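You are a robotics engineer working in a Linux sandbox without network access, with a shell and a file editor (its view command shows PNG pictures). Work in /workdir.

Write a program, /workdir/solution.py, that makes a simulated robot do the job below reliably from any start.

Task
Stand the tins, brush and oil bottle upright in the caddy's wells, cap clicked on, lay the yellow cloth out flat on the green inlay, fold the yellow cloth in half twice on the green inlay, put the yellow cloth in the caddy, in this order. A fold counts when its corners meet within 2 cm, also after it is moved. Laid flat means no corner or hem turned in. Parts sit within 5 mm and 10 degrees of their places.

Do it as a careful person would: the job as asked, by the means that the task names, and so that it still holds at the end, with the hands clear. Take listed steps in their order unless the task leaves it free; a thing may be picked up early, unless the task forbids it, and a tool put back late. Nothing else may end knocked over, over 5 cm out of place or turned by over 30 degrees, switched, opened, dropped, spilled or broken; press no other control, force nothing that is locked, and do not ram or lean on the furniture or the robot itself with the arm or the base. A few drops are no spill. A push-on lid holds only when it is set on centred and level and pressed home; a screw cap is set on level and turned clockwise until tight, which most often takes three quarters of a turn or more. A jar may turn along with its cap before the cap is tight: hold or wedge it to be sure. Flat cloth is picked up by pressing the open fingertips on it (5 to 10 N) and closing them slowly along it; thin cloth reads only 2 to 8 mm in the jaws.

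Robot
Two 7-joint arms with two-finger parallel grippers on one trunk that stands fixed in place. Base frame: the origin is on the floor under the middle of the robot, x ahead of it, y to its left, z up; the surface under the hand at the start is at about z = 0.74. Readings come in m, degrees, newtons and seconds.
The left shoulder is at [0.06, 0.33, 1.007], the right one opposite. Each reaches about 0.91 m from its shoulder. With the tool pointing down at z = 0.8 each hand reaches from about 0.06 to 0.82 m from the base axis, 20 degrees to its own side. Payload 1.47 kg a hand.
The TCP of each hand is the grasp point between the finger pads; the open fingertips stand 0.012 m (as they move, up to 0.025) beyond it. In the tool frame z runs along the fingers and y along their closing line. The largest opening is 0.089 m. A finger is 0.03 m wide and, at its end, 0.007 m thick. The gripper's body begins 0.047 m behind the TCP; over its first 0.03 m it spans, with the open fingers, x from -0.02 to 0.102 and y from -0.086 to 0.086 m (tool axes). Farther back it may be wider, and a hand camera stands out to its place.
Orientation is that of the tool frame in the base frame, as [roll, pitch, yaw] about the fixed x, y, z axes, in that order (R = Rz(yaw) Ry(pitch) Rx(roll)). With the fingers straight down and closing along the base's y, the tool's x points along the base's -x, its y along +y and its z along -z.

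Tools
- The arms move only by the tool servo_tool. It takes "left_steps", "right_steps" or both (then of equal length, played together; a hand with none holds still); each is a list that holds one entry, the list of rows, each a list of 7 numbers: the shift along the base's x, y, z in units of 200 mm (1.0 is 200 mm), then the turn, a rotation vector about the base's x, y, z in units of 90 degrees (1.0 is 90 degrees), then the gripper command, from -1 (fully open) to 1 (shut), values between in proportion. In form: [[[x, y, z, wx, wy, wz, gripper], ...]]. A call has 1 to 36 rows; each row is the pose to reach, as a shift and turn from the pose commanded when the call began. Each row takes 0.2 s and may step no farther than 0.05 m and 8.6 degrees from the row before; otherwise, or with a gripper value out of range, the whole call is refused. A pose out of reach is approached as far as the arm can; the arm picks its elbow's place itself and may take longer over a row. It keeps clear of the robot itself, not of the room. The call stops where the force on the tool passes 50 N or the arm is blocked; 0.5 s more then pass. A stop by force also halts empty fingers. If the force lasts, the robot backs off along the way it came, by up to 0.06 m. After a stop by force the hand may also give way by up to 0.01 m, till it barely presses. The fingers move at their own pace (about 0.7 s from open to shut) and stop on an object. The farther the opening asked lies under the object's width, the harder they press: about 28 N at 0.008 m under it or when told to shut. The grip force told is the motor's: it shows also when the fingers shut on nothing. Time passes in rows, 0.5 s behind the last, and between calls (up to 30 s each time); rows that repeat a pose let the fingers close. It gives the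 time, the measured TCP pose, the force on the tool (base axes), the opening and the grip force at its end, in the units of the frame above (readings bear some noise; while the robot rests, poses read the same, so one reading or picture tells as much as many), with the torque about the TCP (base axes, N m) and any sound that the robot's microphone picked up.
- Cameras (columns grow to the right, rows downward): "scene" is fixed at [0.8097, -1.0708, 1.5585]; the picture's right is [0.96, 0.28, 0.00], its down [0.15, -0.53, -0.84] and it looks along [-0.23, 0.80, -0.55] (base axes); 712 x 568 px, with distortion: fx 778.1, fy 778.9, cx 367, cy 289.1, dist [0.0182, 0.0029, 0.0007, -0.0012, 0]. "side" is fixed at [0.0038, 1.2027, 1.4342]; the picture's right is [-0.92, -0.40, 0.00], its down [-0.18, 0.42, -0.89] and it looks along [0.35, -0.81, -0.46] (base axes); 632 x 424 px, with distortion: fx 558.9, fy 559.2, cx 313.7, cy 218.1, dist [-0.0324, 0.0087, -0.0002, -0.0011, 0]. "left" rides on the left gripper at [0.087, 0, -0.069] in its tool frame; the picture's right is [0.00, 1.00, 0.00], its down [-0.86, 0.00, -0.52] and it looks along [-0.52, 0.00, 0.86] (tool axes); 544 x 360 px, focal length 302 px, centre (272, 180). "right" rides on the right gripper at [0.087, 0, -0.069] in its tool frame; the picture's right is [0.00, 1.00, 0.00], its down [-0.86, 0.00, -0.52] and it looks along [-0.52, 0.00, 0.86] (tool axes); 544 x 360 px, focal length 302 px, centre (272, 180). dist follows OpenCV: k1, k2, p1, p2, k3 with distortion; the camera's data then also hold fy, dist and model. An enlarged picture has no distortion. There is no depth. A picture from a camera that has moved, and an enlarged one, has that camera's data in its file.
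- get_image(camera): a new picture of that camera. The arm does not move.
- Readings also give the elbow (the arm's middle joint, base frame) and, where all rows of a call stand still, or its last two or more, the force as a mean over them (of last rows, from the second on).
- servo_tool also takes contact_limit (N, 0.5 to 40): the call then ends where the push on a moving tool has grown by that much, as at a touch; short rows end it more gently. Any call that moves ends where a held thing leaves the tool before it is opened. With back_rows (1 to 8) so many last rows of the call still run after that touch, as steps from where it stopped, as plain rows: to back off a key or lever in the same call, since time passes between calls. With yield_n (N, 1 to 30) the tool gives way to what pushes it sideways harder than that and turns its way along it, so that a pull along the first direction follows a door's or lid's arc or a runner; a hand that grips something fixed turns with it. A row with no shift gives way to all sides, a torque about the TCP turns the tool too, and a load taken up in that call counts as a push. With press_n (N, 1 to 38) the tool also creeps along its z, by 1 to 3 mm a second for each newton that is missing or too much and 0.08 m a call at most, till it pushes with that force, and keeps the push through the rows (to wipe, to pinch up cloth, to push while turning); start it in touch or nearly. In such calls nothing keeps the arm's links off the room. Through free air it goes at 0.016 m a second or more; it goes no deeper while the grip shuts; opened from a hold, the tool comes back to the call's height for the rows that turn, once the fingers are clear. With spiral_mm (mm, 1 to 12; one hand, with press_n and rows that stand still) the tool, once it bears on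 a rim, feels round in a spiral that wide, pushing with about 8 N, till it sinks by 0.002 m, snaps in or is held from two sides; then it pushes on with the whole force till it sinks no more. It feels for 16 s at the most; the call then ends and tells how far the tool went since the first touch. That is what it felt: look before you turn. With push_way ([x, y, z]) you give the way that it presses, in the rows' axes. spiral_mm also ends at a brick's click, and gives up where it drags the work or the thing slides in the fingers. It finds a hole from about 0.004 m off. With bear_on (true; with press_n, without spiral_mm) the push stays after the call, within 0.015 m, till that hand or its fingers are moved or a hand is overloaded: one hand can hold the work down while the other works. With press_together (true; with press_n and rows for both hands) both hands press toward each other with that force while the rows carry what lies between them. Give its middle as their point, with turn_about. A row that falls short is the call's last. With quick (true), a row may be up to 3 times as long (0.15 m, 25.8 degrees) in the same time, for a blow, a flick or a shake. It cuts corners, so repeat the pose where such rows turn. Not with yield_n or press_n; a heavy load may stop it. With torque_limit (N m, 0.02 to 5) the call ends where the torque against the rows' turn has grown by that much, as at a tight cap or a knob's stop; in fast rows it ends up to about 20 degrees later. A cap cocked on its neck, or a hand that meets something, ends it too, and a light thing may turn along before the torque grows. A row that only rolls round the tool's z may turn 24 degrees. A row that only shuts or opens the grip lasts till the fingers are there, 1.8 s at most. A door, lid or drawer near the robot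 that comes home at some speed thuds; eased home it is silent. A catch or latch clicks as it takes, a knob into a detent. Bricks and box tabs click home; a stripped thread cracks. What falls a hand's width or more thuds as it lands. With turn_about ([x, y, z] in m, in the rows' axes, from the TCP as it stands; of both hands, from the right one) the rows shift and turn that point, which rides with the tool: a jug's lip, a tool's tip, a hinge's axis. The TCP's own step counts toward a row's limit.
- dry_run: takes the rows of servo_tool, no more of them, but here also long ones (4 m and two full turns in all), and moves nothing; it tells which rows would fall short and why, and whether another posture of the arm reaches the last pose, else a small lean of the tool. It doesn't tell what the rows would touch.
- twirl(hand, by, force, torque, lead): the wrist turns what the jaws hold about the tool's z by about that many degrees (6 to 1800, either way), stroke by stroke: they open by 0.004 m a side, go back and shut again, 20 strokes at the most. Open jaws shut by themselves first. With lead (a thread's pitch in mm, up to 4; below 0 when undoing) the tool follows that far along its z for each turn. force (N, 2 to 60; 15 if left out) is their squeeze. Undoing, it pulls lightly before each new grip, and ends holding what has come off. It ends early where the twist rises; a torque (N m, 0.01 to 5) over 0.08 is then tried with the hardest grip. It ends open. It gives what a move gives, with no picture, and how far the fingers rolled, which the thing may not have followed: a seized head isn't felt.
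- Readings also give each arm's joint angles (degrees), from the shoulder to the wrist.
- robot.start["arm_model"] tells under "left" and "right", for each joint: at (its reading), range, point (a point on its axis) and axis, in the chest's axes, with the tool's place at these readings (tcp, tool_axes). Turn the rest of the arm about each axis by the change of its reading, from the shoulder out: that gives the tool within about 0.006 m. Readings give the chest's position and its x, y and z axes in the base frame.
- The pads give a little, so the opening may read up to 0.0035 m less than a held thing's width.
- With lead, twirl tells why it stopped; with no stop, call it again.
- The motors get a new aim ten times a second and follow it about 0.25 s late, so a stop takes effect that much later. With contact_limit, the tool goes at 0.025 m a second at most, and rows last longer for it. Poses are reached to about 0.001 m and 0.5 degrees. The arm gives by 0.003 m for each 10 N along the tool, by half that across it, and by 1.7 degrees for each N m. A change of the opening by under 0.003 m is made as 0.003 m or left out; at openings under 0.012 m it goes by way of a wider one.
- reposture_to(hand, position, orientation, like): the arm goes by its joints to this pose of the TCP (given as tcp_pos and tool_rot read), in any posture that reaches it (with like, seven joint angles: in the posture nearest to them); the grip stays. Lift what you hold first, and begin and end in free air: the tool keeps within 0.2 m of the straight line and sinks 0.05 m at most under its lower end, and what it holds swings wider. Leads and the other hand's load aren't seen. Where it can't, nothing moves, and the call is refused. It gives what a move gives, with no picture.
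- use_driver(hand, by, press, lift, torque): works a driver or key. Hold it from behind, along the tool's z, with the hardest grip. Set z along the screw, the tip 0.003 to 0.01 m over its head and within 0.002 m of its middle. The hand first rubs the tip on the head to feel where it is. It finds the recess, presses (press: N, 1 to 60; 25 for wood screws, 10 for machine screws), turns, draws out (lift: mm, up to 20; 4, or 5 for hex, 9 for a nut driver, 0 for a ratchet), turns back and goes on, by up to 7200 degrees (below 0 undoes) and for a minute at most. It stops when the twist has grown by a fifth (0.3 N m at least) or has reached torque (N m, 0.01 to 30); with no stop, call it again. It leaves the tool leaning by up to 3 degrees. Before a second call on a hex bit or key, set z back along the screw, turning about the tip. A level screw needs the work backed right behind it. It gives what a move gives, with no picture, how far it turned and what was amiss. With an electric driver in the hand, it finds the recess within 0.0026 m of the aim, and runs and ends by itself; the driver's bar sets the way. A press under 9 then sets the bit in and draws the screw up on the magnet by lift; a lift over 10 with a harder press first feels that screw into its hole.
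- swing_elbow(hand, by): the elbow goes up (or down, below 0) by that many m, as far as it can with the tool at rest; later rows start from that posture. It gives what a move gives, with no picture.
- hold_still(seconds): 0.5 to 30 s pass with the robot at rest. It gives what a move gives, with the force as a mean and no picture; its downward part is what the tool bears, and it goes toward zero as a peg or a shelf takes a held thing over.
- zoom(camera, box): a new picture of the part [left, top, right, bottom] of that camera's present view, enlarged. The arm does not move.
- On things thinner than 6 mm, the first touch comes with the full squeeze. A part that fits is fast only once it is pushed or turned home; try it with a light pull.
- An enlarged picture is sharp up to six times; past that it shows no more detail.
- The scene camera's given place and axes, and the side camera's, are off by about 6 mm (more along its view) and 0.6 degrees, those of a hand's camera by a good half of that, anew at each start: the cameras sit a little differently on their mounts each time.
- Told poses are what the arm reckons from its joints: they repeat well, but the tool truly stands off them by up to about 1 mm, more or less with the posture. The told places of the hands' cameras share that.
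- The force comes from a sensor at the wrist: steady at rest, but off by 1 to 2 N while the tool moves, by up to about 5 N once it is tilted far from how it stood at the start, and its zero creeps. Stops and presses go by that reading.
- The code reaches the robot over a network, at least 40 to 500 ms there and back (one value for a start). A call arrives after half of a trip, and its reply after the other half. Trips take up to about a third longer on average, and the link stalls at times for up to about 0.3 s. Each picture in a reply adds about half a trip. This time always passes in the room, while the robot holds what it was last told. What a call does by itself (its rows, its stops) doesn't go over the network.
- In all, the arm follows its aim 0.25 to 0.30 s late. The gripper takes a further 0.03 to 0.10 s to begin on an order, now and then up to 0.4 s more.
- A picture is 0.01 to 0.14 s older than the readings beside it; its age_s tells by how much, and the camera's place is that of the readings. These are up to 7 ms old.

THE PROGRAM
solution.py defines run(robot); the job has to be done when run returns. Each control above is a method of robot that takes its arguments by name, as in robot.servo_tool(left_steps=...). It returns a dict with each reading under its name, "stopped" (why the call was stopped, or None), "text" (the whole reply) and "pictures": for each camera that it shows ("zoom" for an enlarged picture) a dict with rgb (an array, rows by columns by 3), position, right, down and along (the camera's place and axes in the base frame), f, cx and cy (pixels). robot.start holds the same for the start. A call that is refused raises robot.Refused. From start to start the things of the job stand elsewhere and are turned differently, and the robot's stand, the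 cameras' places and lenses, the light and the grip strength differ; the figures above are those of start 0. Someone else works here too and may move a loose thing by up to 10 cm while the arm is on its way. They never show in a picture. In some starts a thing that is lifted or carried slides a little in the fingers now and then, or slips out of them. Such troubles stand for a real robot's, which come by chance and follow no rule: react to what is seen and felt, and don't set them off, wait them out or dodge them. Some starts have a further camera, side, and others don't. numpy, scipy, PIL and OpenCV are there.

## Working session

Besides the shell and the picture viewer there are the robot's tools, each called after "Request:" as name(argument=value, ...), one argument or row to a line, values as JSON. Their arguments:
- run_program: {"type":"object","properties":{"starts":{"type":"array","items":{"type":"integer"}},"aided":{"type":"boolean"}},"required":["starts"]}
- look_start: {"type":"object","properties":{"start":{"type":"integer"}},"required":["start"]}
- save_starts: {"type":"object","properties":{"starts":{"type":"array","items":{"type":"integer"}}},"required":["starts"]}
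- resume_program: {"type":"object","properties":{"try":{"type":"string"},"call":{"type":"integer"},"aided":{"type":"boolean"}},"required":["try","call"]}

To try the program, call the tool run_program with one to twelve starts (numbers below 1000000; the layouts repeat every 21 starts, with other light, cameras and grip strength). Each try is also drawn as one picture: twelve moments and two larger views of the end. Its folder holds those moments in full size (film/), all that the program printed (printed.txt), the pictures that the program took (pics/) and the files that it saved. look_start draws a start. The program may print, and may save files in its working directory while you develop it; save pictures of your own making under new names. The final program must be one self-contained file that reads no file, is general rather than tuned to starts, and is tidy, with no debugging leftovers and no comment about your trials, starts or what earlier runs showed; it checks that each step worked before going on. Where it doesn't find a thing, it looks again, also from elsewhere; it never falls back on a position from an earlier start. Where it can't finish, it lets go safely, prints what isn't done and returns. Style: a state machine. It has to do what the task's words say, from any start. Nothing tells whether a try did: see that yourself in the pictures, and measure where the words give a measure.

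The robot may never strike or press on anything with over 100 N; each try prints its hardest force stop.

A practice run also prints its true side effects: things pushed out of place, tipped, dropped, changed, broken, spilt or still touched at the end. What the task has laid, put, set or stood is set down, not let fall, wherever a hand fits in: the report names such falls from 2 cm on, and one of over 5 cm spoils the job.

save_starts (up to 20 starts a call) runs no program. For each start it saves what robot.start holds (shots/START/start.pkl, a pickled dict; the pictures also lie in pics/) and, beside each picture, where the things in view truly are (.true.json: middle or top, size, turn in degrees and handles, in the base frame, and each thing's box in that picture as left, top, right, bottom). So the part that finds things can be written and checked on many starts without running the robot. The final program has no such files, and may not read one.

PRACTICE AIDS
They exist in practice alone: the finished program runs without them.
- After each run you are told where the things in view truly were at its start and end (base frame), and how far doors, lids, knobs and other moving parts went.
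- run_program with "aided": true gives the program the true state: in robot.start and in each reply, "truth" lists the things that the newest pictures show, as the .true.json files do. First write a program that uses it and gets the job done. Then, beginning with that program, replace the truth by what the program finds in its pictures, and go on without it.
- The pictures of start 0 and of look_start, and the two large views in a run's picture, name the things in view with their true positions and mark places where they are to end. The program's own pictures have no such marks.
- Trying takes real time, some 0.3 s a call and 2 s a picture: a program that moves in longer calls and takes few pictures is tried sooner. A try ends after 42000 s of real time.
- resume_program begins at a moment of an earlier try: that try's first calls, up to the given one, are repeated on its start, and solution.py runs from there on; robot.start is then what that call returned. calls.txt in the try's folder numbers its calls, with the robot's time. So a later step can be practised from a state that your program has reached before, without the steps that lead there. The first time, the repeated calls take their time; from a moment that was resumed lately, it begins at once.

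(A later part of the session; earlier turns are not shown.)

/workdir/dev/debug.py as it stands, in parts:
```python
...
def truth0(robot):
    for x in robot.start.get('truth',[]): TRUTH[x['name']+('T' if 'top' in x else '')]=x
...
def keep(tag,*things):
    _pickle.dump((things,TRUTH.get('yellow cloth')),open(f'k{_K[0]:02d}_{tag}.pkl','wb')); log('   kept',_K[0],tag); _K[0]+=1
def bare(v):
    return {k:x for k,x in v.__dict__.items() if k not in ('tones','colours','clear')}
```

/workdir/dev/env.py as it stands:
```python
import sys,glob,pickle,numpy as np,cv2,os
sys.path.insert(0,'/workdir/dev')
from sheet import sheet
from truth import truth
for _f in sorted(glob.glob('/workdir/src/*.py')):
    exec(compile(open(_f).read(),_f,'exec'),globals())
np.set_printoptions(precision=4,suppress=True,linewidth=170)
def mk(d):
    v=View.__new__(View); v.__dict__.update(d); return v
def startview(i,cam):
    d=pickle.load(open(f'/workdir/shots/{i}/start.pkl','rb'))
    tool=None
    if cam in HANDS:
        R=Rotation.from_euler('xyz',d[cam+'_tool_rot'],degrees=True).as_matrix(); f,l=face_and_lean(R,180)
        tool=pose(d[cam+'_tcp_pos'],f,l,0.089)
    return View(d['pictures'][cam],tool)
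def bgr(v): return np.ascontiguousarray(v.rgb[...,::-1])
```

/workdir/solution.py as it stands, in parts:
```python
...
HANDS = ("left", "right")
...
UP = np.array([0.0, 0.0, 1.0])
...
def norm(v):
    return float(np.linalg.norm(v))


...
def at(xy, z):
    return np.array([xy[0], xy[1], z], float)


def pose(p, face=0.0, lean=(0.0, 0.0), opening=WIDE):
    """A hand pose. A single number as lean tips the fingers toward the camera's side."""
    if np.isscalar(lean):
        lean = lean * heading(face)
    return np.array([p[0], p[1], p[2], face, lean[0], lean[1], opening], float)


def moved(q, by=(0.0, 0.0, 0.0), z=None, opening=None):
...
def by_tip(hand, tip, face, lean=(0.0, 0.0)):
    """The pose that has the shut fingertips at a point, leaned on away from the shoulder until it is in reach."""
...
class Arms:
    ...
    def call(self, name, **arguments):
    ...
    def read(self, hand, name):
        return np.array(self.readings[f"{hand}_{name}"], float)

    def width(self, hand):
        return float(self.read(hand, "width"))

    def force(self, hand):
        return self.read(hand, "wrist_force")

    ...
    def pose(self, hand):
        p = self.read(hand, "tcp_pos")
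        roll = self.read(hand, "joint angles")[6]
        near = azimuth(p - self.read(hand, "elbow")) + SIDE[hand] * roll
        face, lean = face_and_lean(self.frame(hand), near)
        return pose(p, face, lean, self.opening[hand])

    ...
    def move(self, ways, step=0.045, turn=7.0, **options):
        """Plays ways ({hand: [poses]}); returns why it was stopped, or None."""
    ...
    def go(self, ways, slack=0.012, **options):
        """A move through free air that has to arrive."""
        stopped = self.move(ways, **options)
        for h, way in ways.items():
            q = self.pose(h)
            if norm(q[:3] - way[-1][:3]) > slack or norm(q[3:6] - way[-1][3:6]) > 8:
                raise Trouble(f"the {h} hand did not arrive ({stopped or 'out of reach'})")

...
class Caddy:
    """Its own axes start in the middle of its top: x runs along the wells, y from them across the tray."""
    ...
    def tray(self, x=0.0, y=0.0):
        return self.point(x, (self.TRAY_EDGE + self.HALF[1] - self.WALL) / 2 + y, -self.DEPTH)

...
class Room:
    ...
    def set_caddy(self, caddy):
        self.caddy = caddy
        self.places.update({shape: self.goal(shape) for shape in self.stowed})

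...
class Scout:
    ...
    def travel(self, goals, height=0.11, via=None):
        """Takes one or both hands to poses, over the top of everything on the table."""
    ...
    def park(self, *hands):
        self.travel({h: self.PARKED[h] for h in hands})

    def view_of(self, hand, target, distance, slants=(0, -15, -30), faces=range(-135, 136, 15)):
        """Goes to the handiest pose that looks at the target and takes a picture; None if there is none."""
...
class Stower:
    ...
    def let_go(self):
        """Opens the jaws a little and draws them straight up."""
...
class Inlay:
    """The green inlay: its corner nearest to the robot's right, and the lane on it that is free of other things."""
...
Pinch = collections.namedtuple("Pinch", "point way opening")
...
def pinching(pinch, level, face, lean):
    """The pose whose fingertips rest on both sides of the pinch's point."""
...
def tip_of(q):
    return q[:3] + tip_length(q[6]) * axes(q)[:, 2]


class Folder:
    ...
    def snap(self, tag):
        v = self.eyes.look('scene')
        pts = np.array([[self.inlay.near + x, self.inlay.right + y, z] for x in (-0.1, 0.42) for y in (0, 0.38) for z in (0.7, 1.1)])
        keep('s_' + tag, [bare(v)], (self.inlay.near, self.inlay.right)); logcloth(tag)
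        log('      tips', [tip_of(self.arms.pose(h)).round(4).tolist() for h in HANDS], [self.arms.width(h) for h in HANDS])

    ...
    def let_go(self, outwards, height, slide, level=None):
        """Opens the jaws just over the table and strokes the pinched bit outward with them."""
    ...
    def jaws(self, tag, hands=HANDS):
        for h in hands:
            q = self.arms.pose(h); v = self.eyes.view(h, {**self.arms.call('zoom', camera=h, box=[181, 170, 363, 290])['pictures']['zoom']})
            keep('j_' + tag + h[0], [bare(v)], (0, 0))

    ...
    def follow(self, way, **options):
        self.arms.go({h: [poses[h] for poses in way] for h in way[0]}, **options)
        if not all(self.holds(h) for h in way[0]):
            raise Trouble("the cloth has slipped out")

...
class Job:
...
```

```bash
cd /workdir && python dev/kv.py '011_start*' '(round|fold_|tray)' 8 0.002; grep -v '^#' runs/011_start1/log.txt | cut -c1-300 | tail -n 60
```

```text
   TAUT 0.2611622644970722 [-0.2 -2.1  0. ] [ 0.1  2.  -0.1]
   kept 7 j_tautl
   kept 8 j_tautr
   CLOTH hang [[0.329, 0.019, 1.091], [0.343, 0.279, 1.066], [0.341, 0.278, 0.68], [0.381, 0.003, 0.698]] 0.1 1.091 sides [0.262 0.386 0.278 0.397]
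      tips [[0.3434, 0.2764, 1.0686], [0.3446, 0.021, 1.0683]] [0.0026, 0.0023]
   CLOTH laid [[0.776, 0.016, 0.766], [0.8, 0.28, 0.743], [0.427, 0.251, 0.746], [0.47, -0.042, 0.741]] 0.87 0.769 sides [0.266 0.374 0.296 0.312]
      tips [[0.8005, 0.277, 0.7455], [0.7997, 0.0219, 0.7532]] [0.0026, 0.0023]
   CLOTH round3 [[0.781, 0.018, 0.771], [0.83, 0.269, 0.756], [0.428, 0.251, 0.746], [0.47, -0.042, 0.741]] 0.88 0.771 sides [0.256 0.403 0.296 0.318]
   kept 9 round3
   sheet 0.1076 [0.407 0.296] [[0.058, -0.013], [0.021, 0.28], [0.425, 0.331], [0.462, 0.038]] [1.0, 1.0, 1.0, 1.0]
   choose 8.79 -9 [([0.426, 0.252], 1.0), ([0.472, -0.04], 1.0)]
   PINCH [0.046, 0.014, 0.004, 0.045] [0.0023, 0.0023] [0.0023, 0.0023] [[-82.0, 0.0, -0.0], [104.0, -0.0, 0.0]]
   TAUT 0.26424027356406243 [ 0.  -2.4  0.1] [ 0.   2.3 -0.2]
   kept 10 j_tautl
   kept 11 j_tautr
   CLOTH hang [[0.333, 0.008, 0.68], [0.355, 0.287, 0.688], [0.344, 0.292, 1.08], [0.347, 0.005, 1.067]] 0.06 1.081 sides [0.28  0.392 0.287 0.387]
      tips [[0.344, 0.2808, 1.0691], [0.3454, 0.0206, 1.0679]] [0.0023, 0.0023]
   CLOTH laid [[0.443, -0.028, 0.75], [0.417, 0.259, 0.741], [0.8, 0.291, 0.757], [0.802, 0.006, 0.746]] 0.91 0.766 sides [0.288 0.385 0.285 0.361]
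      tips [[0.8016, 0.2804, 0.7461], [0.8004, 0.022, 0.7502]] [0.0023, 0.0023]
   CLOTH round4 [[0.443, -0.027, 0.751], [0.417, 0.259, 0.741], [0.828, 0.298, 0.746], [0.843, 0.005, 0.756]] 0.98 0.756 sides [0.287 0.413 0.294 0.401]
   kept 12 round4
   sheet 0.1211 [0.416 0.3  ] [[0.036, -0.005], [0.01, 0.294], [0.424, 0.331], [0.45, 0.032]] [1.0, 1.0, 1.0, 1.0]
   PINCH [0.046, 0.014, 0.004, 0.045] [0.0023, 0.0023] [0.0023, 0.0023] [[-85.0, 0.0, -0.0], [95.0, -0.0, 0.0]]
   CLOTH pinched [[0.461, -0.026, 0.751], [0.434, 0.258, 0.741], [0.805, 0.297, 0.746], [0.824, 0.004, 0.756]] 0.89 0.778 sides [0.285 0.373 0.294 0.364]
      tips [[0.6214, 0.2689, 0.7647], [0.6448, -0.0019, 0.7638]] [0.0023, 0.0023]
   kept 13 j_foldl
   kept 14 j_foldr
   kept 15 s_tent
   CLOTH tent [[0.626, -0.012, 0.755], [0.644, 0.272, 0.759], [0.646, 0.281, 0.756], [0.657, -0.012, 0.761]] 0.07 0.963 sides [0.285 0.01  0.293 0.032]
      tips [[0.6326, 0.2696, 0.9488], [0.6337, -0.0023, 0.9491]] [0.0023, 0.0023]
   CLOTH folded [[0.627, 0.01, 0.741], [0.628, 0.299, 0.748], [0.635, 0.306, 0.753], [0.628, 0.01, 0.759]] 0.48 0.76 sides [0.289 0.011 0.296 0.018]
      tips [[0.4455, 0.293, 0.7466], [0.4449, 0.021, 0.7453]] [0.0023, 0.0023]
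   CLOTH fold_first [[0.627, 0.01, 0.741], [0.627, 0.299, 0.748], [0.634, 0.305, 0.753], [0.626, 0.01, 0.759]] 0.49 0.759 sides [0.289 0.01  0.295 0.018]
   kept 16 fold_first
   sheet 0.0607 [0.208 0.303] [[0.019, 0.035], [0.021, 0.338], [0.228, 0.337], [0.227, 0.034]] [1.0, 1.0, 1.0, 1.0]
   PINCH [0.046, 0.014, 0.004, 0.045] [0.004, 0.0083] [0.004, 0.0033] [[-0.0, 0.0, -0.0], [-0.0, 24.0, -0.0]]
   CLOTH pinched [[0.633, 0.033, 0.741], [0.626, 0.284, 0.749], [0.633, 0.284, 0.752], [0.632, 0.035, 0.758]] 0.44 0.777 sides [0.251 0.008 0.249 0.017]
      tips [[0.6155, 0.1577, 0.7628], [0.4448, 0.1554, 0.7683]] [0.004, 0.0033]
   kept 17 j_foldl
   kept 18 j_foldr
   kept 19 s_tent
   CLOTH tent [[0.524, 0.25, 0.755], [0.509, 0.244, 0.756], [0.504, 0.255, 0.756], [0.55, 0.247, 0.755]] 0.07 0.901 sides [0.016 0.012 0.047 0.026]
      tips [[0.5288, 0.2421, 0.888], [0.5321, 0.0714, 0.8876]] [0.004, 0.0033]
   CLOTH folded [[0.576, 0.206, 0.741], [0.572, 0.202, 0.741], [0.561, 0.21, 0.741], [0.578, 0.205, 0.758]] 0.26 0.761 sides [0.006 0.014 0.025 0.017]
      tips [[0.4455, 0.1901, 0.7481], [0.4464, 0.024, 0.751]] [0.004, 0.0033]
   CLOTH fold_second [[0.557, 0.202, 0.742], [0.554, 0.199, 0.741], [0.544, 0.207, 0.741], [0.56, 0.2, 0.758]] 0.26 0.76 sides [0.004 0.013 0.024 0.016]
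   kept 20 fold_second
   sheet 0.0325 [0.155 0.216] [[0.003, 0.023], [0.004, 0.238], [0.159, 0.237], [0.158, 0.022]] [1.0, 1.0, 0.6, 1.0]
   PINCH [0.046, 0.014, 0.004, 0.045] [0.005] [0.0043] [[90.0, 0.0, 0.0]]
   kept 21 j_spiner
   CLOTH spine [[0.55, 0.196, 0.742], [0.547, 0.193, 0.741], [0.536, 0.202, 0.741], [0.545, 0.178, 0.759]] 0.24 0.78 sides [0.004 0.014 0.031 0.025]
      tips [[0.3598, 0.3797, 1.0692], [0.4204, 0.0996, 0.7635]] [0.0888, 0.0043]
   kept 22 s_overtray
   CLOTH overtray [[0.577, -0.007, 0.741], [0.59, -0.018, 0.742], [0.594, -0.028, 0.741], [0.585, 0.038, 0.745]] 0.1 0.893 sides [0.017 0.011 0.067 0.046]
      tips [[0.3597, 0.3797, 1.0692], [0.6471, -0.007, 0.8787]] [0.0888, 0.0043]
   kept 23 s_intray
   CLOTH intray [[0.545, -0.067, 0.747], [0.548, -0.065, 0.746], [0.579, -0.066, 0.746], [0.581, -0.063, 0.766]] 0.23 0.79 sides [0.004 0.031 0.02  0.041]
      tips [[0.3597, 0.3797, 1.0692], [0.6478, -0.1966, 0.7537]] [0.0888, 0.0043]
   CLOTH end [[0.545, -0.067, 0.747], [0.548, -0.065, 0.746], [0.579, -0.066, 0.746], [0.58, -0.063, 0.766]] 0.25 0.769 sides [0.004 0.031 0.02  0.04 ]
   kept 24 tray
```

View /workdir/dev/a.png

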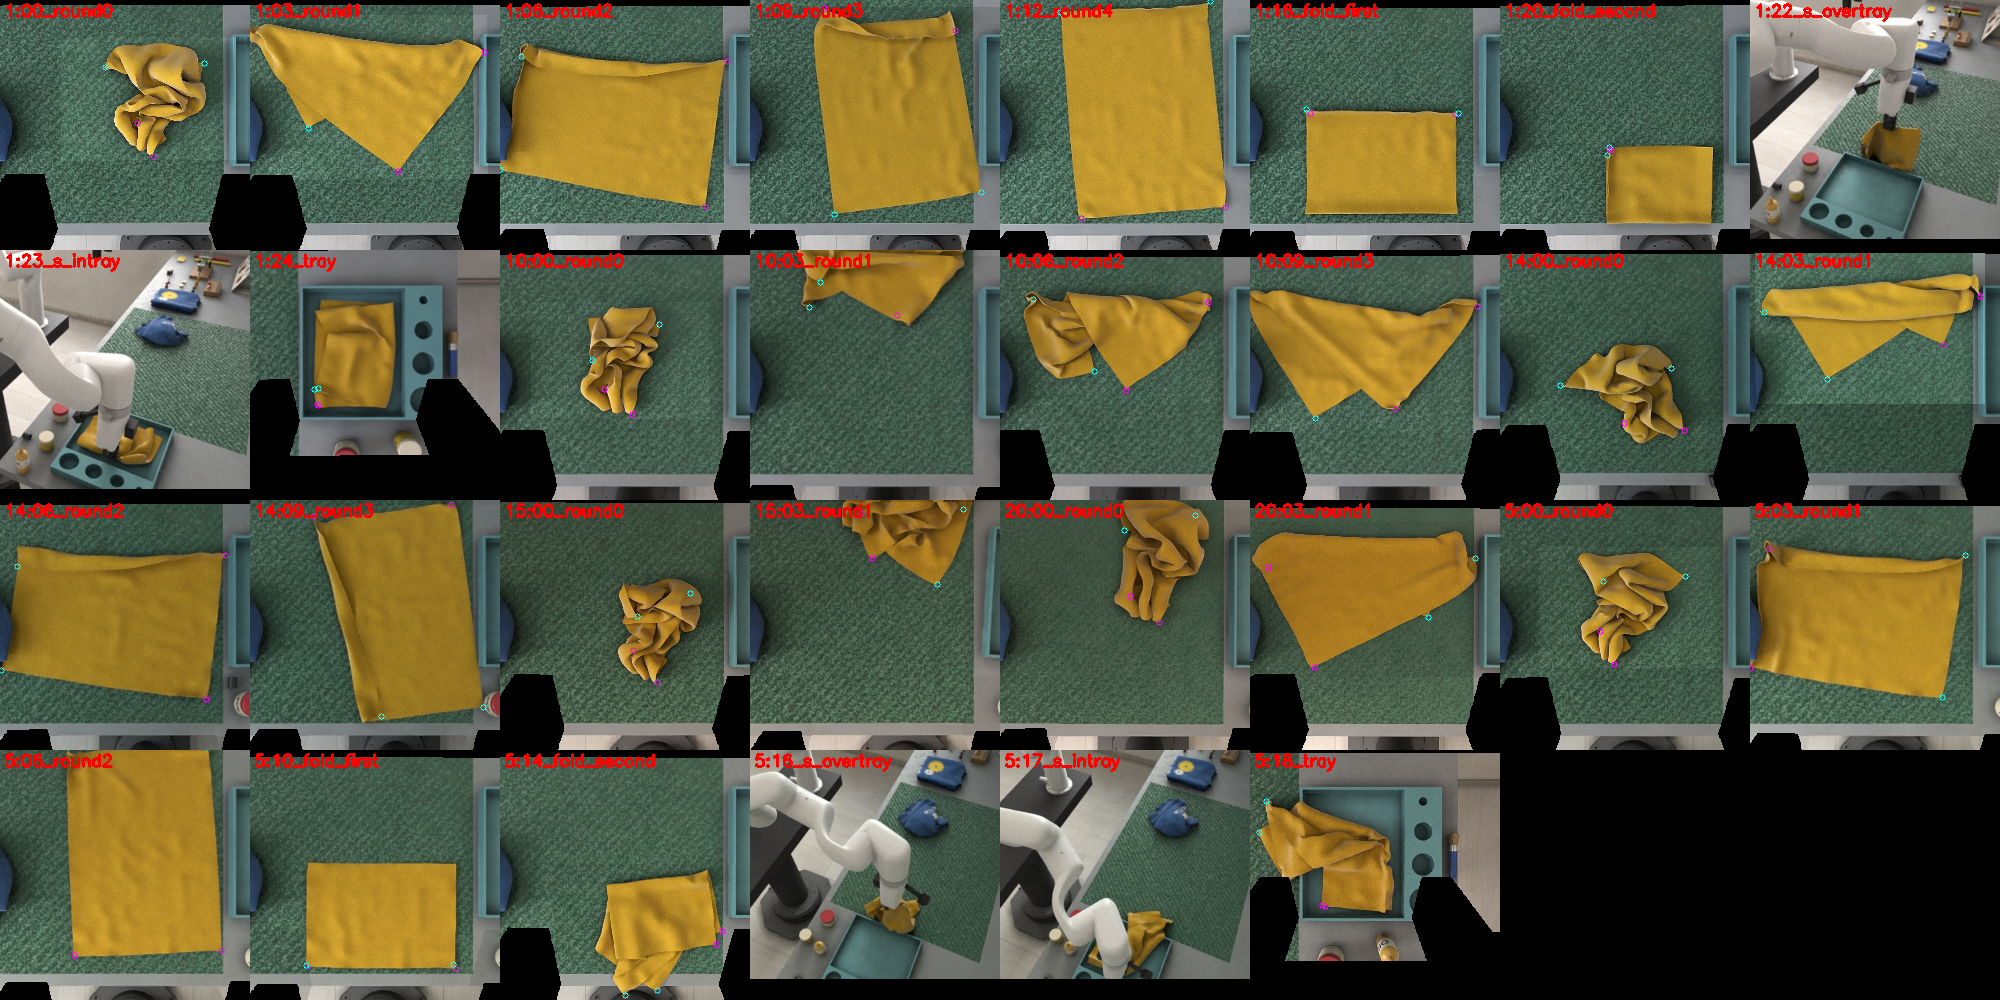

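```bash
cd /workdir && grep -v '^#' runs/011_start5/log.txt | cut -c1-300 | tail -n 48; for s in 15 10; do grep -v '^#' runs/011_start$s/log.txt | grep -E 'inlay|PINCH|TAUT|choose|tips|PARAMS' | cut -c1-200; done; python dev/kv.py '011_start[15]' '(_j_(fold|spine)|_s_)' 8 0.002
```

```text
      tips [[0.3962, 0.1185, 1.0698], [0.3972, -0.128, 1.0675]] [0.0032, 0.0028]
   CLOTH laid [[0.467, -0.168, 0.741], [0.461, 0.127, 0.743], [0.847, 0.126, 0.768], [0.853, -0.138, 0.748]] 0.94 0.768 sides [0.295 0.387 0.265 0.387]
      tips [[0.8524, 0.1181, 0.7491], [0.8527, -0.1289, 0.7506]] [0.0028, 0.0024]
   CLOTH round2 [[0.505, -0.173, 0.741], [0.496, 0.122, 0.743], [0.896, 0.127, 0.769], [0.912, -0.142, 0.741]] 0.98 0.769 sides [0.295 0.401 0.271 0.408]
   kept 6 round2
   sheet 0.12 [0.413 0.298] [[0.047, 0.004], [0.033, 0.302], [0.446, 0.321], [0.459, 0.023]] [1.0, 1.0, 0.7, 1.0]
   PINCH [0.05, 0.006, 0.002, 0.045] [0.0024, 0.0024] [0.0024, 0.0024] [[-87.0, 0.0, -0.0], [93.0, -0.0, 0.0]]
   CLOTH pinched [[0.519, -0.171, 0.741], [0.509, 0.122, 0.743], [0.881, 0.138, 0.757], [0.891, -0.146, 0.741]] 0.9 0.776 sides [0.293 0.373 0.285 0.373]
      tips [[0.6946, 0.1191, 0.7631], [0.707, -0.1505, 0.7639]] [0.0024, 0.0024]
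   kept 7 j_foldl
   kept 8 j_foldr
   kept 9 s_tent
   CLOTH tent [[0.692, -0.163, 0.752], [0.684, 0.127, 0.755], [0.718, 0.13, 0.754], [0.697, -0.155, 0.759]] 0.05 0.959 sides [0.29  0.034 0.286 0.012]
      tips [[0.7009, 0.1186, 0.9468], [0.7015, -0.1513, 0.947]] [0.0024, 0.0024]
   CLOTH hang [[0.394, -0.14, 0.667], [0.387, 0.15, 0.671], [0.424, 0.152, 0.671], [0.399, -0.133, 0.675]] 0.06 0.874 sides [0.29  0.037 0.286 0.012]
      tips [[0.3968, 0.1409, 0.8628], [0.397, -0.1291, 0.8624]] [0.0024, 0.0024]
   CLOTH folded [[0.472, -0.139, 0.749], [0.476, 0.154, 0.746], [0.476, 0.158, 0.745], [0.478, -0.136, 0.745]] 0.49 0.756 sides [0.293 0.004 0.294 0.008]
      tips [[0.6644, 0.1406, 0.7446], [0.665, -0.1292, 0.7444]] [0.0024, 0.0024]
   CLOTH fold_first [[0.471, -0.139, 0.748], [0.476, 0.154, 0.746], [0.476, 0.158, 0.745], [0.478, -0.136, 0.745]] 0.52 0.748 sides [0.293 0.004 0.294 0.008]
   kept 10 fold_first
   sheet 0.0627 [0.211 0.301] [[0.011, 0.036], [0.013, 0.338], [0.224, 0.337], [0.223, 0.035]] [1.0, 1.0, 1.0, 1.0]
   PINCH [0.05, 0.006, 0.002, 0.045] [0.0036, 0.0076] [0.0036, 0.0028] [[-0.0, 0.0, -0.0], [-0.0, 18.0, -0.0]]
   CLOTH pinched [[0.457, -0.107, 0.745], [0.467, 0.121, 0.745], [0.475, 0.14, 0.746], [0.474, -0.118, 0.744]] 0.45 0.778 sides [0.228 0.021 0.258 0.02 ]
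      tips [[0.6643, 0.008, 0.7611], [0.4893, 0.0075, 0.7676]] [0.0036, 0.0028]
   kept 11 j_foldl
   kept 12 j_foldr
   kept 13 s_tent
   CLOTH tent [[0.595, -0.116, 0.778], [0.559, -0.105, 0.766], [0.503, 0.028, 0.746], [0.609, -0.03, 0.748]] 0.13 0.901 sides [0.04  0.146 0.121 0.092]
      tips [[0.5759, 0.0947, 0.887], [0.5786, -0.0806, 0.8873]] [0.0041, 0.0028]
   CLOTH hang [[0.387, -0.162, 0.702], [0.374, -0.154, 0.69], [0.404, 0.013, 0.593], [0.414, -0.022, 0.603]] 0.12 0.824 sides [0.019 0.195 0.038 0.174]
      tips [[0.3958, 0.0453, 0.8095], [0.397, -0.1295, 0.8097]] [0.0041, 0.0028]
   CLOTH folded [[0.524, -0.174, 0.741], [0.498, -0.161, 0.742], [0.412, 0.017, 0.714], [0.41, -0.046, 0.733]] 0.31 0.764 sides [0.029 0.2   0.066 0.172]
      tips [[0.6066, 0.0451, 0.7466], [0.6062, -0.128, 0.7491]] [0.0041, 0.0028]
   CLOTH fold_second [[0.543, -0.174, 0.741], [0.518, -0.161, 0.743], [0.413, 0.02, 0.737], [0.425, -0.045, 0.741]] 0.34 0.762 sides [0.028 0.209 0.066 0.175]
   kept 14 fold_second
   sheet 0.041 [0.223 0.253] [[-0.011, -0.007], [-0.047, 0.243], [0.174, 0.274], [0.21, 0.024]] [0.7, 1.0, 1.0, 1.0]
   PINCH [0.05, 0.006, 0.002, 0.045] [0.0028] [0.0028] [[98.0, -0.0, 0.0]]
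   kept 15 j_spiner
   CLOTH spine [[0.568, -0.171, 0.741], [0.542, -0.159, 0.743], [0.429, 0.021, 0.745], [0.442, -0.045, 0.741]] 0.31 0.786 sides [0.029 0.213 0.067 0.178]
      tips [[0.3599, 0.3802, 1.0682], [0.6345, -0.0315, 0.762]] [0.0883, 0.0028]
   kept 16 s_overtray
   CLOTH overtray [[0.627, -0.166, 0.748], [0.632, -0.137, 0.747], [0.754, -0.04, 0.745], [0.69, -0.055, 0.741]] 0.16 0.897 sides [0.029 0.156 0.066 0.128]
      tips [[0.3599, 0.3801, 1.0683], [0.6985, -0.1564, 0.8773]] [0.0883, 0.0028]
   kept 17 s_intray
   CLOTH intray [[0.598, -0.231, 0.746], [0.599, -0.226, 0.748], [0.804, -0.114, 0.745], [0.742, -0.097, 0.741]] 0.3 0.788 sides [0.005 0.234 0.064 0.197]
      tips [[0.3598, 0.3802, 1.0683], [0.6978, -0.3464, 0.7522]] [0.0883, 0.0028]
   CLOTH end [[0.596, -0.231, 0.746], [0.598, -0.225, 0.748], [0.803, -0.114, 0.745], [0.742, -0.097, 0.741]] 0.31 0.786 sides [0.007 0.233 0.063 0.198]
   kept 18 tray
   inlay 0.45499999999999996 -0.07700000000000001 0.346 50 {'name': 'green inlay', 'top': [0.738, 0.277, 0.74], 'size': [0.71, 0.56], 'yaw': -90.0}
PARAMS {'w': 0.046, 'a': 0.015, 'b': 0.012, 'press': 7, 'depth': 0.06, 'slide': 0.045, 'rows': 6, 'h': 0.004, 'mode': 'edge', 'wf': 0.044, 'w2': 0.055}
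   choose 3.27 -29 [([0.61, 0.133], 0.45), ([0.698, -0.028], 0.45)]
   PINCH [0.05, 0.006, 0.004, 0.045] [0.0043, 0.0079] [0.0043, 0.0053] [[-19.0, 0.0, -0.0], [46.0, 0.0, 0.0]]
   TAUT 0.18055449180261696 [-0.4 -6.1 -0.6] [-0.1  5.   0. ]
      tips [[0.3953, 0.1501, 1.0675], [0.3949, -0.0267, 1.066]] [0.0043, 0.0048]
      tips [[0.8526, 0.1496, 0.7519], [0.852, -0.0249, 0.7557]] [0.004, 0.0048]
   choose 3.37 22 [([0.787, 0.131], 1.0), ([0.735, -0.002], 1.0)]
      tips [[0.7773, 0.1123, 0.9339], [0.6056, -0.1312, 0.9277]] [0.0628, 0.0628]
   inlay 0.309 -0.179 0.244 48 {'name': 'green inlay', 'top': [0.588, 0.177, 0.74], 'size': [0.71, 0.56], 'yaw': -90.0}
PARAMS {'w': 0.046, 'a': 0.015, 'b': 0.012, 'press': 7, 'depth': 0.06, 'slide': 0.045, 'rows': 6, 'h': 0.002, 'mode': 'near', 'wf': 0.044, 'w2': 0.055}
   choose 1.84 65 [([0.621, 0.094], 0.1), ([0.433, 0.009], 0.45)]
   PINCH [0.046, 0.014, 0.002, 0.045] [0.0067, 0.0041] [0.006, 0.0041] [[-37.0, 0.0, -0.0], [91.0, -0.0, 6.0]]
   TAUT 0.28350003585647393 [ 0.2 -1.8 -0.3] [-0.3  1.2 -0.5]
      tips [[0.2483, 0.1486, 1.068], [0.249, -0.129, 1.0685]] [0.0048, 0.0036]
      tips [[0.7065, 0.1489, 0.7497], [0.7052, -0.1288, 0.7447]] [0.0053, 0.0036]
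   choose 3.63 -21 [([0.649, 0.162], 0.45), ([0.776, -0.174], 0.45)]
   PINCH [0.046, 0.014, 0.002, 0.045] [0.0065, 0.0065] [0.0053, 0.0031] [[54.0, 0.0, 0.0], [5.0, 12.0, 1.0]]
   TAUT 0.3375465473693336 [ 0.1 -2.8 -0.3] [-0.4  2.2 -0.1]
      tips [[0.2481, 0.1981, 0.9579], [0.2485, -0.1338, 0.9584]] [0.0053, 0.0031]
      tips [[0.6086, 0.1973, 0.7467], [0.6072, -0.1332, 0.7446]] [0.0053, 0.0031]
   choose 4.54 47 [([0.666, 0.191], 0.45), ([0.48, 0.018], 1.0)]
   PINCH [0.05, 0.006, 0.002, 0.045] [0.0029, 0.0024] [0.0029, 0.0024] [[-40.0, 0.0, -0.0], [34.0, 0.0, 0.0]]
   TAUT 0.46225776748159936 [ 0.1 -3.2 -0.3] [ 0.   2.5 -0.2]
      tips [[0.2494, 0.2267, 0.9303], [0.2494, -0.1614, 0.9304]] [0.0024, 0.0024]
      tips [[0.6074, 0.2263, 0.7451], [0.6071, -0.1614, 0.7445]] [0.0024, 0.0024]
   choose 5.59 59 [([0.668, 0.287], 0.45), ([0.424, 0.142], 1.0)]
   PINCH [0.05, 0.006, 0.002, 0.045] [0.0053, 0.0029] [0.0036, 0.0029] [[-25.0, 0.0, -0.0], [34.0, 0.0, 0.0]]
   TAUT 0.24823870373167298 [-0.2 -2.3 -0.4] [0.1 1.5 0.1]
      tips [[0.2486, 0.1132, 1.0684], [0.2486, -0.1289, 1.069]] [0.0031, 0.0029]
      tips [[0.7059, 0.1136, 0.7473], [0.7054, -0.1283, 0.7439]] [0.0031, 0.0029]
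      tips [[0.7483, 0.1154, 0.9159], [0.3837, -0.3646, 1.0554]] [0.0204, 0.0845]
```

View /workdir/dev/a.png

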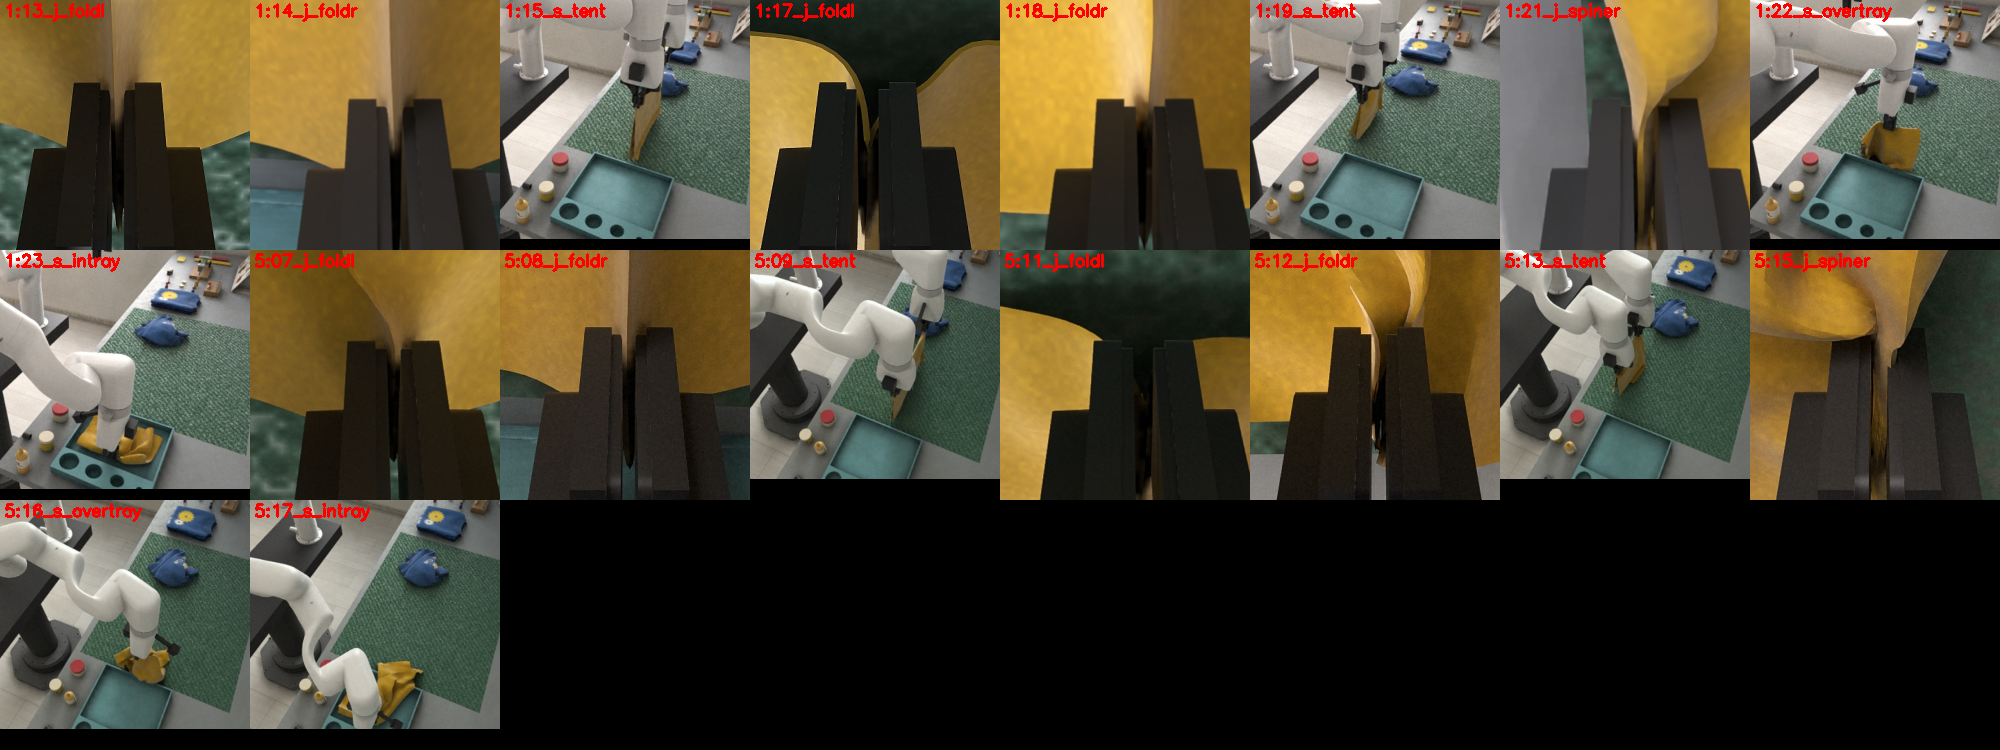

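```bash
cd /workdir && head -5 runs/011_start1/calls.txt; grep -n -B3 -A1 -E 'kept (12|16|20) ' runs/011_start1/log.txt | cut -c1-200; grep -E '^   (caddy|left|inlay)' runs/011_start1/log.txt; cat src/90_job.py; sed -n 1,149p src/50_room.py
```

```text
1 4.7 s servo_tool
2 7.3 s servo_tool
3 10.0 s servo_tool
4 10.2 s get_image
5 14.7 s servo_tool
167-#114 servo_tool t=268.2 real2  n6 L[0.6655, 0.1496, 1.1176][0, 31, 0] F[-0.1, -0.6, -0.3] w0.0884 g0.1
168-#115 get_image t=None real0 {'camera': 'left'}
169-   CLOTH round4 [[0.443, -0.027, 0.751], [0.417, 0.259, 0.741], [0.828, 0.298, 0.746], [0.843, 0.005, 0.756]] 0.98 0.756 sides [0.287 0.413 0.294 0.401]
170:   kept 12 round4
171-   sheet 0.1211 [0.416 0.3  ] [[0.036, -0.005], [0.01, 0.294], [0.424, 0.331], [0.45, 0.032]] [1.0, 1.0, 1.0, 1.0]
--
199-#133 servo_tool t=307.4 real1  n3 L[0.4156, 0.1509, 1.1161][0, 31, 0] F[0.0, -0.2, 0.1] w0.0888 g0.0
200-#134 get_image t=None real0 {'camera': 'left'}
201-   CLOTH fold_first [[0.627, 0.01, 0.741], [0.627, 0.299, 0.748], [0.634, 0.305, 0.753], [0.626, 0.01, 0.759]] 0.49 0.759 sides [0.289 0.01  0.295 0.018]
202:   kept 16 fold_first
203-   sheet 0.0607 [0.208 0.303] [[0.019, 0.035], [0.021, 0.338], [0.228, 0.337], [0.227, 0.034]] [1.0, 1.0, 1.0, 1.0]
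--
231-#152 servo_tool t=351.2 real2  n3 L[0.4162, 0.1513, 1.1147][0, 31, 0] F[0.5, -0.4, -0.2] w0.0888 g0.0
232-#153 get_image t=None real0 {'camera': 'left'}
233-   CLOTH fold_second [[0.557, 0.202, 0.742], [0.554, 0.199, 0.741], [0.544, 0.207, 0.741], [0.56, 0.2, 0.758]] 0.26 0.76 sides [0.004 0.013 0.024 0.016]
234:   kept 20 fold_second
235-   sheet 0.0325 [0.155 0.216] [[0.003, 0.023], [0.004, 0.238], [0.159, 0.237], [0.158, 0.022]] [1.0, 1.0, 0.6, 1.0]
   caddy [ 0.64730718 -0.16910141  0.76649449] 0.24560746665456057 0.8317843866171004 [-3.71734256e-03 -4.10098378e-05  3.95313196e-03 -1.63034930e-03
   left 2 0.9737302977232924 [ 0.00064734  0.0013339  -0.00509462 -0.00711329 -0.00166853 -0.0012139 ]
   inlay 0.405 -0.02899999999999997 0.396 49 {'name': 'green inlay', 'top': [0.688, 0.327, 0.74], 'size': [0.71, 0.56], 'yaw': -90.0}


# ----------------------------------------------------------------------------
# The job, as a state machine: each state does one step, checks it and names the next state
# ----------------------------------------------------------------------------

class Job:
    SETBACKS = 7

    def __init__(self, robot):
        self.arms, self.room = Arms(robot), Room()
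        self.scout = Scout(self.arms, Eyes(self.arms), self.room)
        self.stower, self.folder = Stower(self.scout), Folder(self.scout)
        self.setbacks = collections.Counter()
        self.part = self.held = self.sheet = None
        self.clicked = False

    def run(self):
        state = self.get_ready
        while state:
            log('=====', state.__name__, self.part and self.part.name)
            try:
                state = state()
            except Trouble as trouble:
                state = self.recover(trouble)

    def recover(self, trouble):
        """Empties the hands and takes the job up again by looking, unless this step has failed too often."""
        print(f"Setback: {trouble}"); log('TROUBLE', trouble)
        self.setbacks[self.part] += 1
        try:
            if self.stower.holds():
                self.stower.put_back()
            elif self.stower.route:
                self.stower.let_go()
        except Trouble as more:
            print(f"Setback: {more}")
        if self.setbacks[self.part] > self.SETBACKS:
            return None
        if self.room.caddy is None:
            return self.get_ready
        return self.search_part if self.part else None

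    def get_ready(self):
        self.scout.travel({"left": Scout.PARKED["left"], "right": viewing((0.5, -0.27, self.room.table), 0.48, 90)})
        self.scout.measure_caddy()
        return self.next_part

    # The tins, the brush, the bottle and its cap

    def next_part(self):
        self.part = next((shape for shape in PARTS if shape not in self.room.stowed), None)
        if self.part is None:
            return self.find_inlay
        return self.locate_part if self.part in self.room.places else self.search_part

    def search_part(self):
        self.stower.survey(self.part)
        return self.locate_part

    def locate_part(self):
        if not self.stower.locate(self.part):
            raise Trouble(f"the {self.part.name} or a thing near it is not where it was seen")
        (centre, axis), goal = self.room.places[self.part], self.room.goal(self.part)
        return self.check_part if norm(centre - goal[0]) < 0.004 and axis[2] > 0.98 else self.take_part

    def take_part(self):
        self.stower.plan(self.part)
        self.held = self.stower.pick(self.part)
        return self.carry_part

    def carry_part(self):
        self.stower.carry(self.part)
        self.held = self.stower.regard_held(self.part, self.held)
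        return self.put_part

    def put_part(self):
        goal = self.stower.route.goal
        self.stower.put(self.part, self.held, goal)
        return self.locate_part if self.room.caddy.over_tray(goal[0]) else self.check_part

    def check_part(self):
        if not self.stower.is_home(self.part):
            raise Trouble(f"the {self.part.name} does not stand in its place")
        if self.part is CAP and not self.clicked:
            return self.click_cap
        self.room.stowed.append(self.part)
        return self.next_part

    def click_cap(self):
        self.clicked = self.stower.press_cap()
        if not self.clicked:
            raise Trouble("the cap was not heard to click")
        return self.check_part

    # The cloth

    def find_inlay(self):
        self.scout.park("right")
        self.scout.calibrate_left()
        self.folder.find_inlay()
        return None


def run(robot):
    truth0(robot)
    Job(robot).run()


# ----------------------------------------------------------------------------
# The caddy, and where everything stands
# ----------------------------------------------------------------------------

class Caddy:
    """Its own axes start in the middle of its top: x runs along the wells, y from them across the tray."""

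    HALF = np.array([0.125, 0.1325])
    HEIGHT, DEPTH, WALL = 0.026, 0.021, 0.005
    TRAY_EDGE, WELL_ROW = -0.0625, -0.0975
    WELLS = {POLISH: (-0.089, 0.0255), WAX: (-0.02, 0.021), BOTTLE: (0.042, 0.0169), BRUSH: (0.098, 0.0079)}

    def __init__(self, top, yaw):
        self.top, self.yaw = np.array(top, float), yaw
        self.frame = turning(np.radians(yaw) * UP)

    def point(self, x, y, z=0.0):
        return self.top + self.frame @ [x, y, z]

    def local(self, points):
        return (points - self.top) @ self.frame

    def well(self, shape):
        """The middle of the floor of the shape's well."""
        return self.point(self.WELLS[shape][0], self.WELL_ROW, -self.DEPTH)

    def tray(self, x=0.0, y=0.0):
        return self.point(x, (self.TRAY_EDGE + self.HALF[1] - self.WALL) / 2 + y, -self.DEPTH)

    def over_tray(self, points):
        x, y, _ = np.moveaxis(self.local(points), -1, 0)
        return (np.abs(x) < self.HALF[0] - self.WALL) & (y > self.TRAY_EDGE) & (y < self.HALF[1] - self.WALL)

    def distance(self, points):
        (a, b), w, p = self.HALF, self.WALL, self.local(points)
        boxes = np.array([(-a, -b, 0, a, self.TRAY_EDGE), (-a, -b, 0, w - a, b), (a - w, -b, 0, a, b),
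                          (-a, b - w, 0, a, b), (-a, -b, -self.DEPTH, a, b)])
        p = p[..., None, :]
        excess = np.concatenate([np.maximum(boxes[:, :2] - p[..., :2], p[..., :2] - boxes[:, 3:]),
                                 p[..., 2:] - boxes[:, 2:3]], -1)
        return beyond(excess).min(-1)

    def edges(self, filled=()):
        a, b = self.HALF
        found = [ring((x, self.WELL_ROW, 0), r, 36) for shape, (x, r) in self.WELLS.items() if shape not in filled]
        found += [line((s * a, 0.006 - b, 0), (s * a, b - 0.006, 0), 30) for s in (-1, 1)]
        found += [line((0.01 - a, y, 0), (a - 0.01, y, 0), 30) for y in (-b, self.TRAY_EDGE, b)]
        return np.vstack([f[0] for f in found]), np.vstack([f[1] for f in found])

    def fit(self, views, slide, filled=(), spread=None):
        """The caddy that suits the pictures' edges, and how well. A spread for the caddy's shift and turn
        that goes on with one for the camera's shift and turn also gives the camera's mounting error."""
        points, tangents = self.edges(filled)

        def carry(x, view, p):
            if len(x) > 4:
                view.correct(x[4:])
            return self.top + x[:3] + p @ (turning(x[3] * UP) @ self.frame).T

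        x, share = fit_edges(views, lambda *_: (points, tangents @ self.frame.T), carry,
                             spread or (slide, slide, 0.0002, 4 * slide), slide)
        return Caddy(self.top + x[:3], self.yaw + np.degrees(x[3])), share, x[4:]

    @classmethod
    def find(cls, view, table, filled=()):
        """The caddy, if the picture shows most of it."""
        plan = Plan((0.15, -0.85), (1.15, 0.45), 0.003)
        teal = view.sample(view.colours["teal"], plan.points(table + cls.HEIGHT)) > 0.5
        for piece in pieces(opened(closed(teal, 3), 2), 1000)[:2]:
            middle, size, angle = cv2.minAreaRect(outline(piece).astype(np.float32))
            if np.abs(np.sort(size) * plan.cell - 2 * cls.HALF).max() < 0.03:
                top = at(plan.place(middle), table + cls.HEIGHT)
                fits = [cls(top, wrap(angle + 90 * k)).fit([view], 0.012, filled) for k in range(4)]
                caddy, share, _ = max(fits, key=lambda fit: fit[1])
                if share > 0.45:
                    return caddy
        return None


class Room:
    """What is known of the table: its height, the caddy and the places of the parts."""

    def __init__(self):
        self.table = 0.74
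        self.caddy = None
        self.places = {}
        self.stowed = []

    def goal(self, shape):
        if shape is CAP:
            return self.goal(BOTTLE)[0] + UP * (CAP_SEAT - BOTTLE.length / 2 + CAP.length / 2), UP
        return self.caddy.well(shape) + UP * shape.length / 2, UP

    def set_caddy(self, caddy):
        self.caddy = caddy
        self.places.update({shape: self.goal(shape) for shape in self.stowed})

    def clearance(self, centres, radii=0.0, without=None):
        """From spheres to the nearest thing, leaving out the part named."""
        distances = [centres[..., 2] - self.table, self.caddy.distance(centres)]
        distances += [shape.distance(place, centres) for shape, place in self.places.items() if shape is not without]
        return float((np.min(distances, axis=0) - radii).min())

    def resting(self, shape, xy, axis):
        """The centres that the shape has when it rests over the points xy."""
        centres = np.concatenate([xy, np.full((len(xy), 1), self.table)], 1)
        caddy = self.caddy
        inside = (np.abs(caddy.local(centres)[:, :2]) < caddy.HALF).all(1)
        sunk = caddy.over_tray(centres)
        for owner, (_, radius) in caddy.WELLS.items():
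            if standing(axis) and radius > shape.hold.width / 2:
                sunk |= np.linalg.norm(xy - caddy.well(owner)[:2], axis=1) < radius - shape.radius + 0.005
        centres[:, 2] += inside * caddy.HEIGHT - sunk * caddy.DEPTH + shape.half_height(axis)
        return centres

    def seeds(self, shape, views):
        """Patches of the shape's colours and of about its size: (view, pixel, height along the shape)."""
        points, _, areas, colours = shape.skin
        keys = sorted(set(colours) & {"red", "cream", "yellow", "blue", "black"})
        for view, colour, least in itertools.product(views, keys, (0.4, 0.9)):
            _, _, stats, middles = cv2.connectedComponentsWithStats((view.colours[colour] > least).astype(np.uint8))
            band = colours == colour
            spots = view.on_level(middles, self.table + 0.02)
            size = stats[:, cv2.CC_STAT_AREA] * (np.linalg.norm(spots - view.position, axis=1) / view.focal[0]) ** 2
            ratio = np.abs(np.log(size / (0.12 * areas[band].sum()) + 1e-9))
            near = (np.abs(spots[:, :2] - [0.62, -0.1]) < [0.42, 0.6]).all(1)
            for k in [k for k in np.argsort(ratio) if ratio[k] < 1.7 and near[k]][:5]:
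                yield view, middles[k], np.average(points[band, 2], weights=areas[band])

    def search(self, shape, views):
        """Places where the shape may rest, by the pictures' colours: [(likeness, place)], best first."""
        grid = np.stack(np.meshgrid(*[np.linspace(-1, 1, 7)] * 2), -1).reshape(-1, 2)

        def best_near(xy, axis, span):
            centres = self.resting(shape, xy + span * grid, axis)
            seeing = [view for view in views if view.sees(centres).mean() > 0.7]
            scores = sum((shape.likeness(view, centres, axis) for view in seeing), np.zeros(len(grid)))
            return scores.max() / (len(seeing) + 0.3 * (len(views) > 1) + 1e-9), (centres[np.argmax(scores)], axis)

        found, tried = [], collections.defaultdict(list)
        for (view, pixel, height), axis in itertools.product(self.seeds(shape, views), shape.resting_axes()):
            spot = view.on_level(pixel, self.table + shape.half_height(axis) + height * axis[2]) - height * axis
            if all(norm(spot - other) > 0.005 for other in tried[tuple(axis)]):
                tried[tuple(axis)].append(spot)
                found.append(best_near(spot[:2], axis, 0.01))
        found = [best_near(centre[:2], axis, 0.003) for _, (centre, axis) in sorted(found, key=lambda f: -f[0])[:16]]
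        return sorted(found, key=lambda f: -f[0])
```

```bash
cd /workdir && cat > dev/lab0.py <<'EOF'

def variant():
    k=int(open('/workdir/dev/variant.txt').read()); open('/workdir/dev/variant.txt','w').write(str(k+1)); print('variant',k); return k
def lab(robot,caddy,inlay,left=None):
    truth0(robot); J=Job(robot)
    J.room.set_caddy(Caddy(caddy[:3],caddy[3])); J.room.table=caddy[2]-0.026
    J.folder.inlay=Inlay(*inlay,np.zeros((0,3)))
    if left is not None: J.scout.eyes.correction['left']=np.array(left)
    return J,J.arms,J.folder
def corners(A,tag=''):
    A.call('zoom',camera='scene',box=[150,100,550,500]); c=np.array(TRUTH['yellow cloth']['own_corners'])
    d=np.linalg.norm(c[:,None]-c[None],axis=2)
    print(tag,(c*1000).round().astype(int).tolist(),'max',round(d.max()*1000),'w',[A.width(h) for h in HANDS]); return c
EOF
cat > dev/l1.py <<'EOF'
def run(robot):
    k=variant()
    J,A,F=lab(robot,(0.6473,-0.1691,0.7665,0.25),(0.405,-0.029,0.396),[0.00064734,0.0013339,-0.00509462,-0.00711329,-0.00166853,-0.0012139])
    caddy=J.room.caddy
    spine=np.array([0.4085,0.101]); way=np.array([1.0,0]); 
    inner,outer,press,stay=[(0.04,-0.015,16,0),(0.03,-0.006,7,1),(0.03,-0.006,15,1),(0.055,0.008,15,0),(0.02,-0.006,10,1),(0.04,-0.006,25,0)][k]
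    F.scout.park('left')
    q=pinching(Pinch(spine+way*(inner+outer)/2,0,inner-outer),J.room.table,90,0)
    F.scout.travel({'right':moved(q,0.03*UP)}); A.go({'right':[moved(q,0.009*UP)]},step=0.012)
    p=A.pose('right')
    A.move({'right':[p]*3},press_n=press,push_way=[0,0,-1]); p=A.pose('right'); print('depth',tip_of(p)[2],A.force('right'))
    A.move({'right':[moved(p,at(stay*way*q[6]/2*(1-s),0),opening=q[6]*s) for s in list(np.linspace(1,0,11))+[0,0]]},press_n=press,push_way=[0,0,-1])
    corners(A,'closed'); p=A.pose('right')
    A.move({'right':[moved(p,0.012*UP),moved(p,0.03*UP)]}); corners(A,'lifted'); F.jaws('spine',('right',))
    start=tip_of(p); hang=0.135; face=0
    F.follow([{"right": by_tip("right", start + at(0.35 * hang * way, 0.75 * hang), 90)},
                     {"right": by_tip("right", start + at(0.8 * hang * way, hang + 0.09), 90)}], step=0.03)
    corners(A,'hanging')
    def over_tray(y, height):
        return {"right": by_tip("right", caddy.tray(0, y) + height * UP, 180-0.1 if 0 else 0)}
    face=180
    F.follow([{"right": by_tip("right", start + at(0.8 * hang * way, hang + 0.09), 180)}]) if 0 else None
    def over_tray(y, height):
        return {"right": by_tip("right", caddy.tray(0, y) + height * UP, 160)}
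    p=A.pose('right')
    print('face',p[3])
    # turn the other way round: the tail points to -y first and is drawn toward +y
    def over_tray(y, height):
        return {"right": by_tip("right", caddy.tray(0, y) + height * UP, 0)}
    F.follow([over_tray(-0.07, hang + 0.08)]*3,step=0.03); F.snap('overtray')
    F.follow([over_tray(-0.075, hang + 0.005),over_tray(-0.04, hang - 0.012), over_tray(0.02, 0.085), over_tray(0.06, 0.04), over_tray(0.07, 0.008)], step=0.015)
    corners(A,'laid')
    F.let_go({"right": (0, 0)}, 0.008, 0.0, caddy.tray()[2])
    v=J.scout.view_of('right',caddy.tray(),0.35); keep('tray',[bare(v)],(F.inlay.near,F.inlay.right-0.35)); corners(A,'end')
EOF
cat dev/mk.sh; echo 0 > dev/variant.txt; cat src/*.py dev/debug.py dev/lab0.py dev/l1.py > solution.py; sed -n 150,156p runs/011_start1/calls.txt
```

```text
#!/bin/bash
cd /workdir; cat src/*.py dev/debug.py "$@" > solution.py; python3 -c "import ast;ast.parse(open('solution.py').read())"
150 349.3 s servo_tool
151 349.4 s get_image
152 351.2 s servo_tool
153 351.4 s get_image
154 353.9 s servo_tool
155 358.3 s servo_tool
156 359.4 s servo_tool
```

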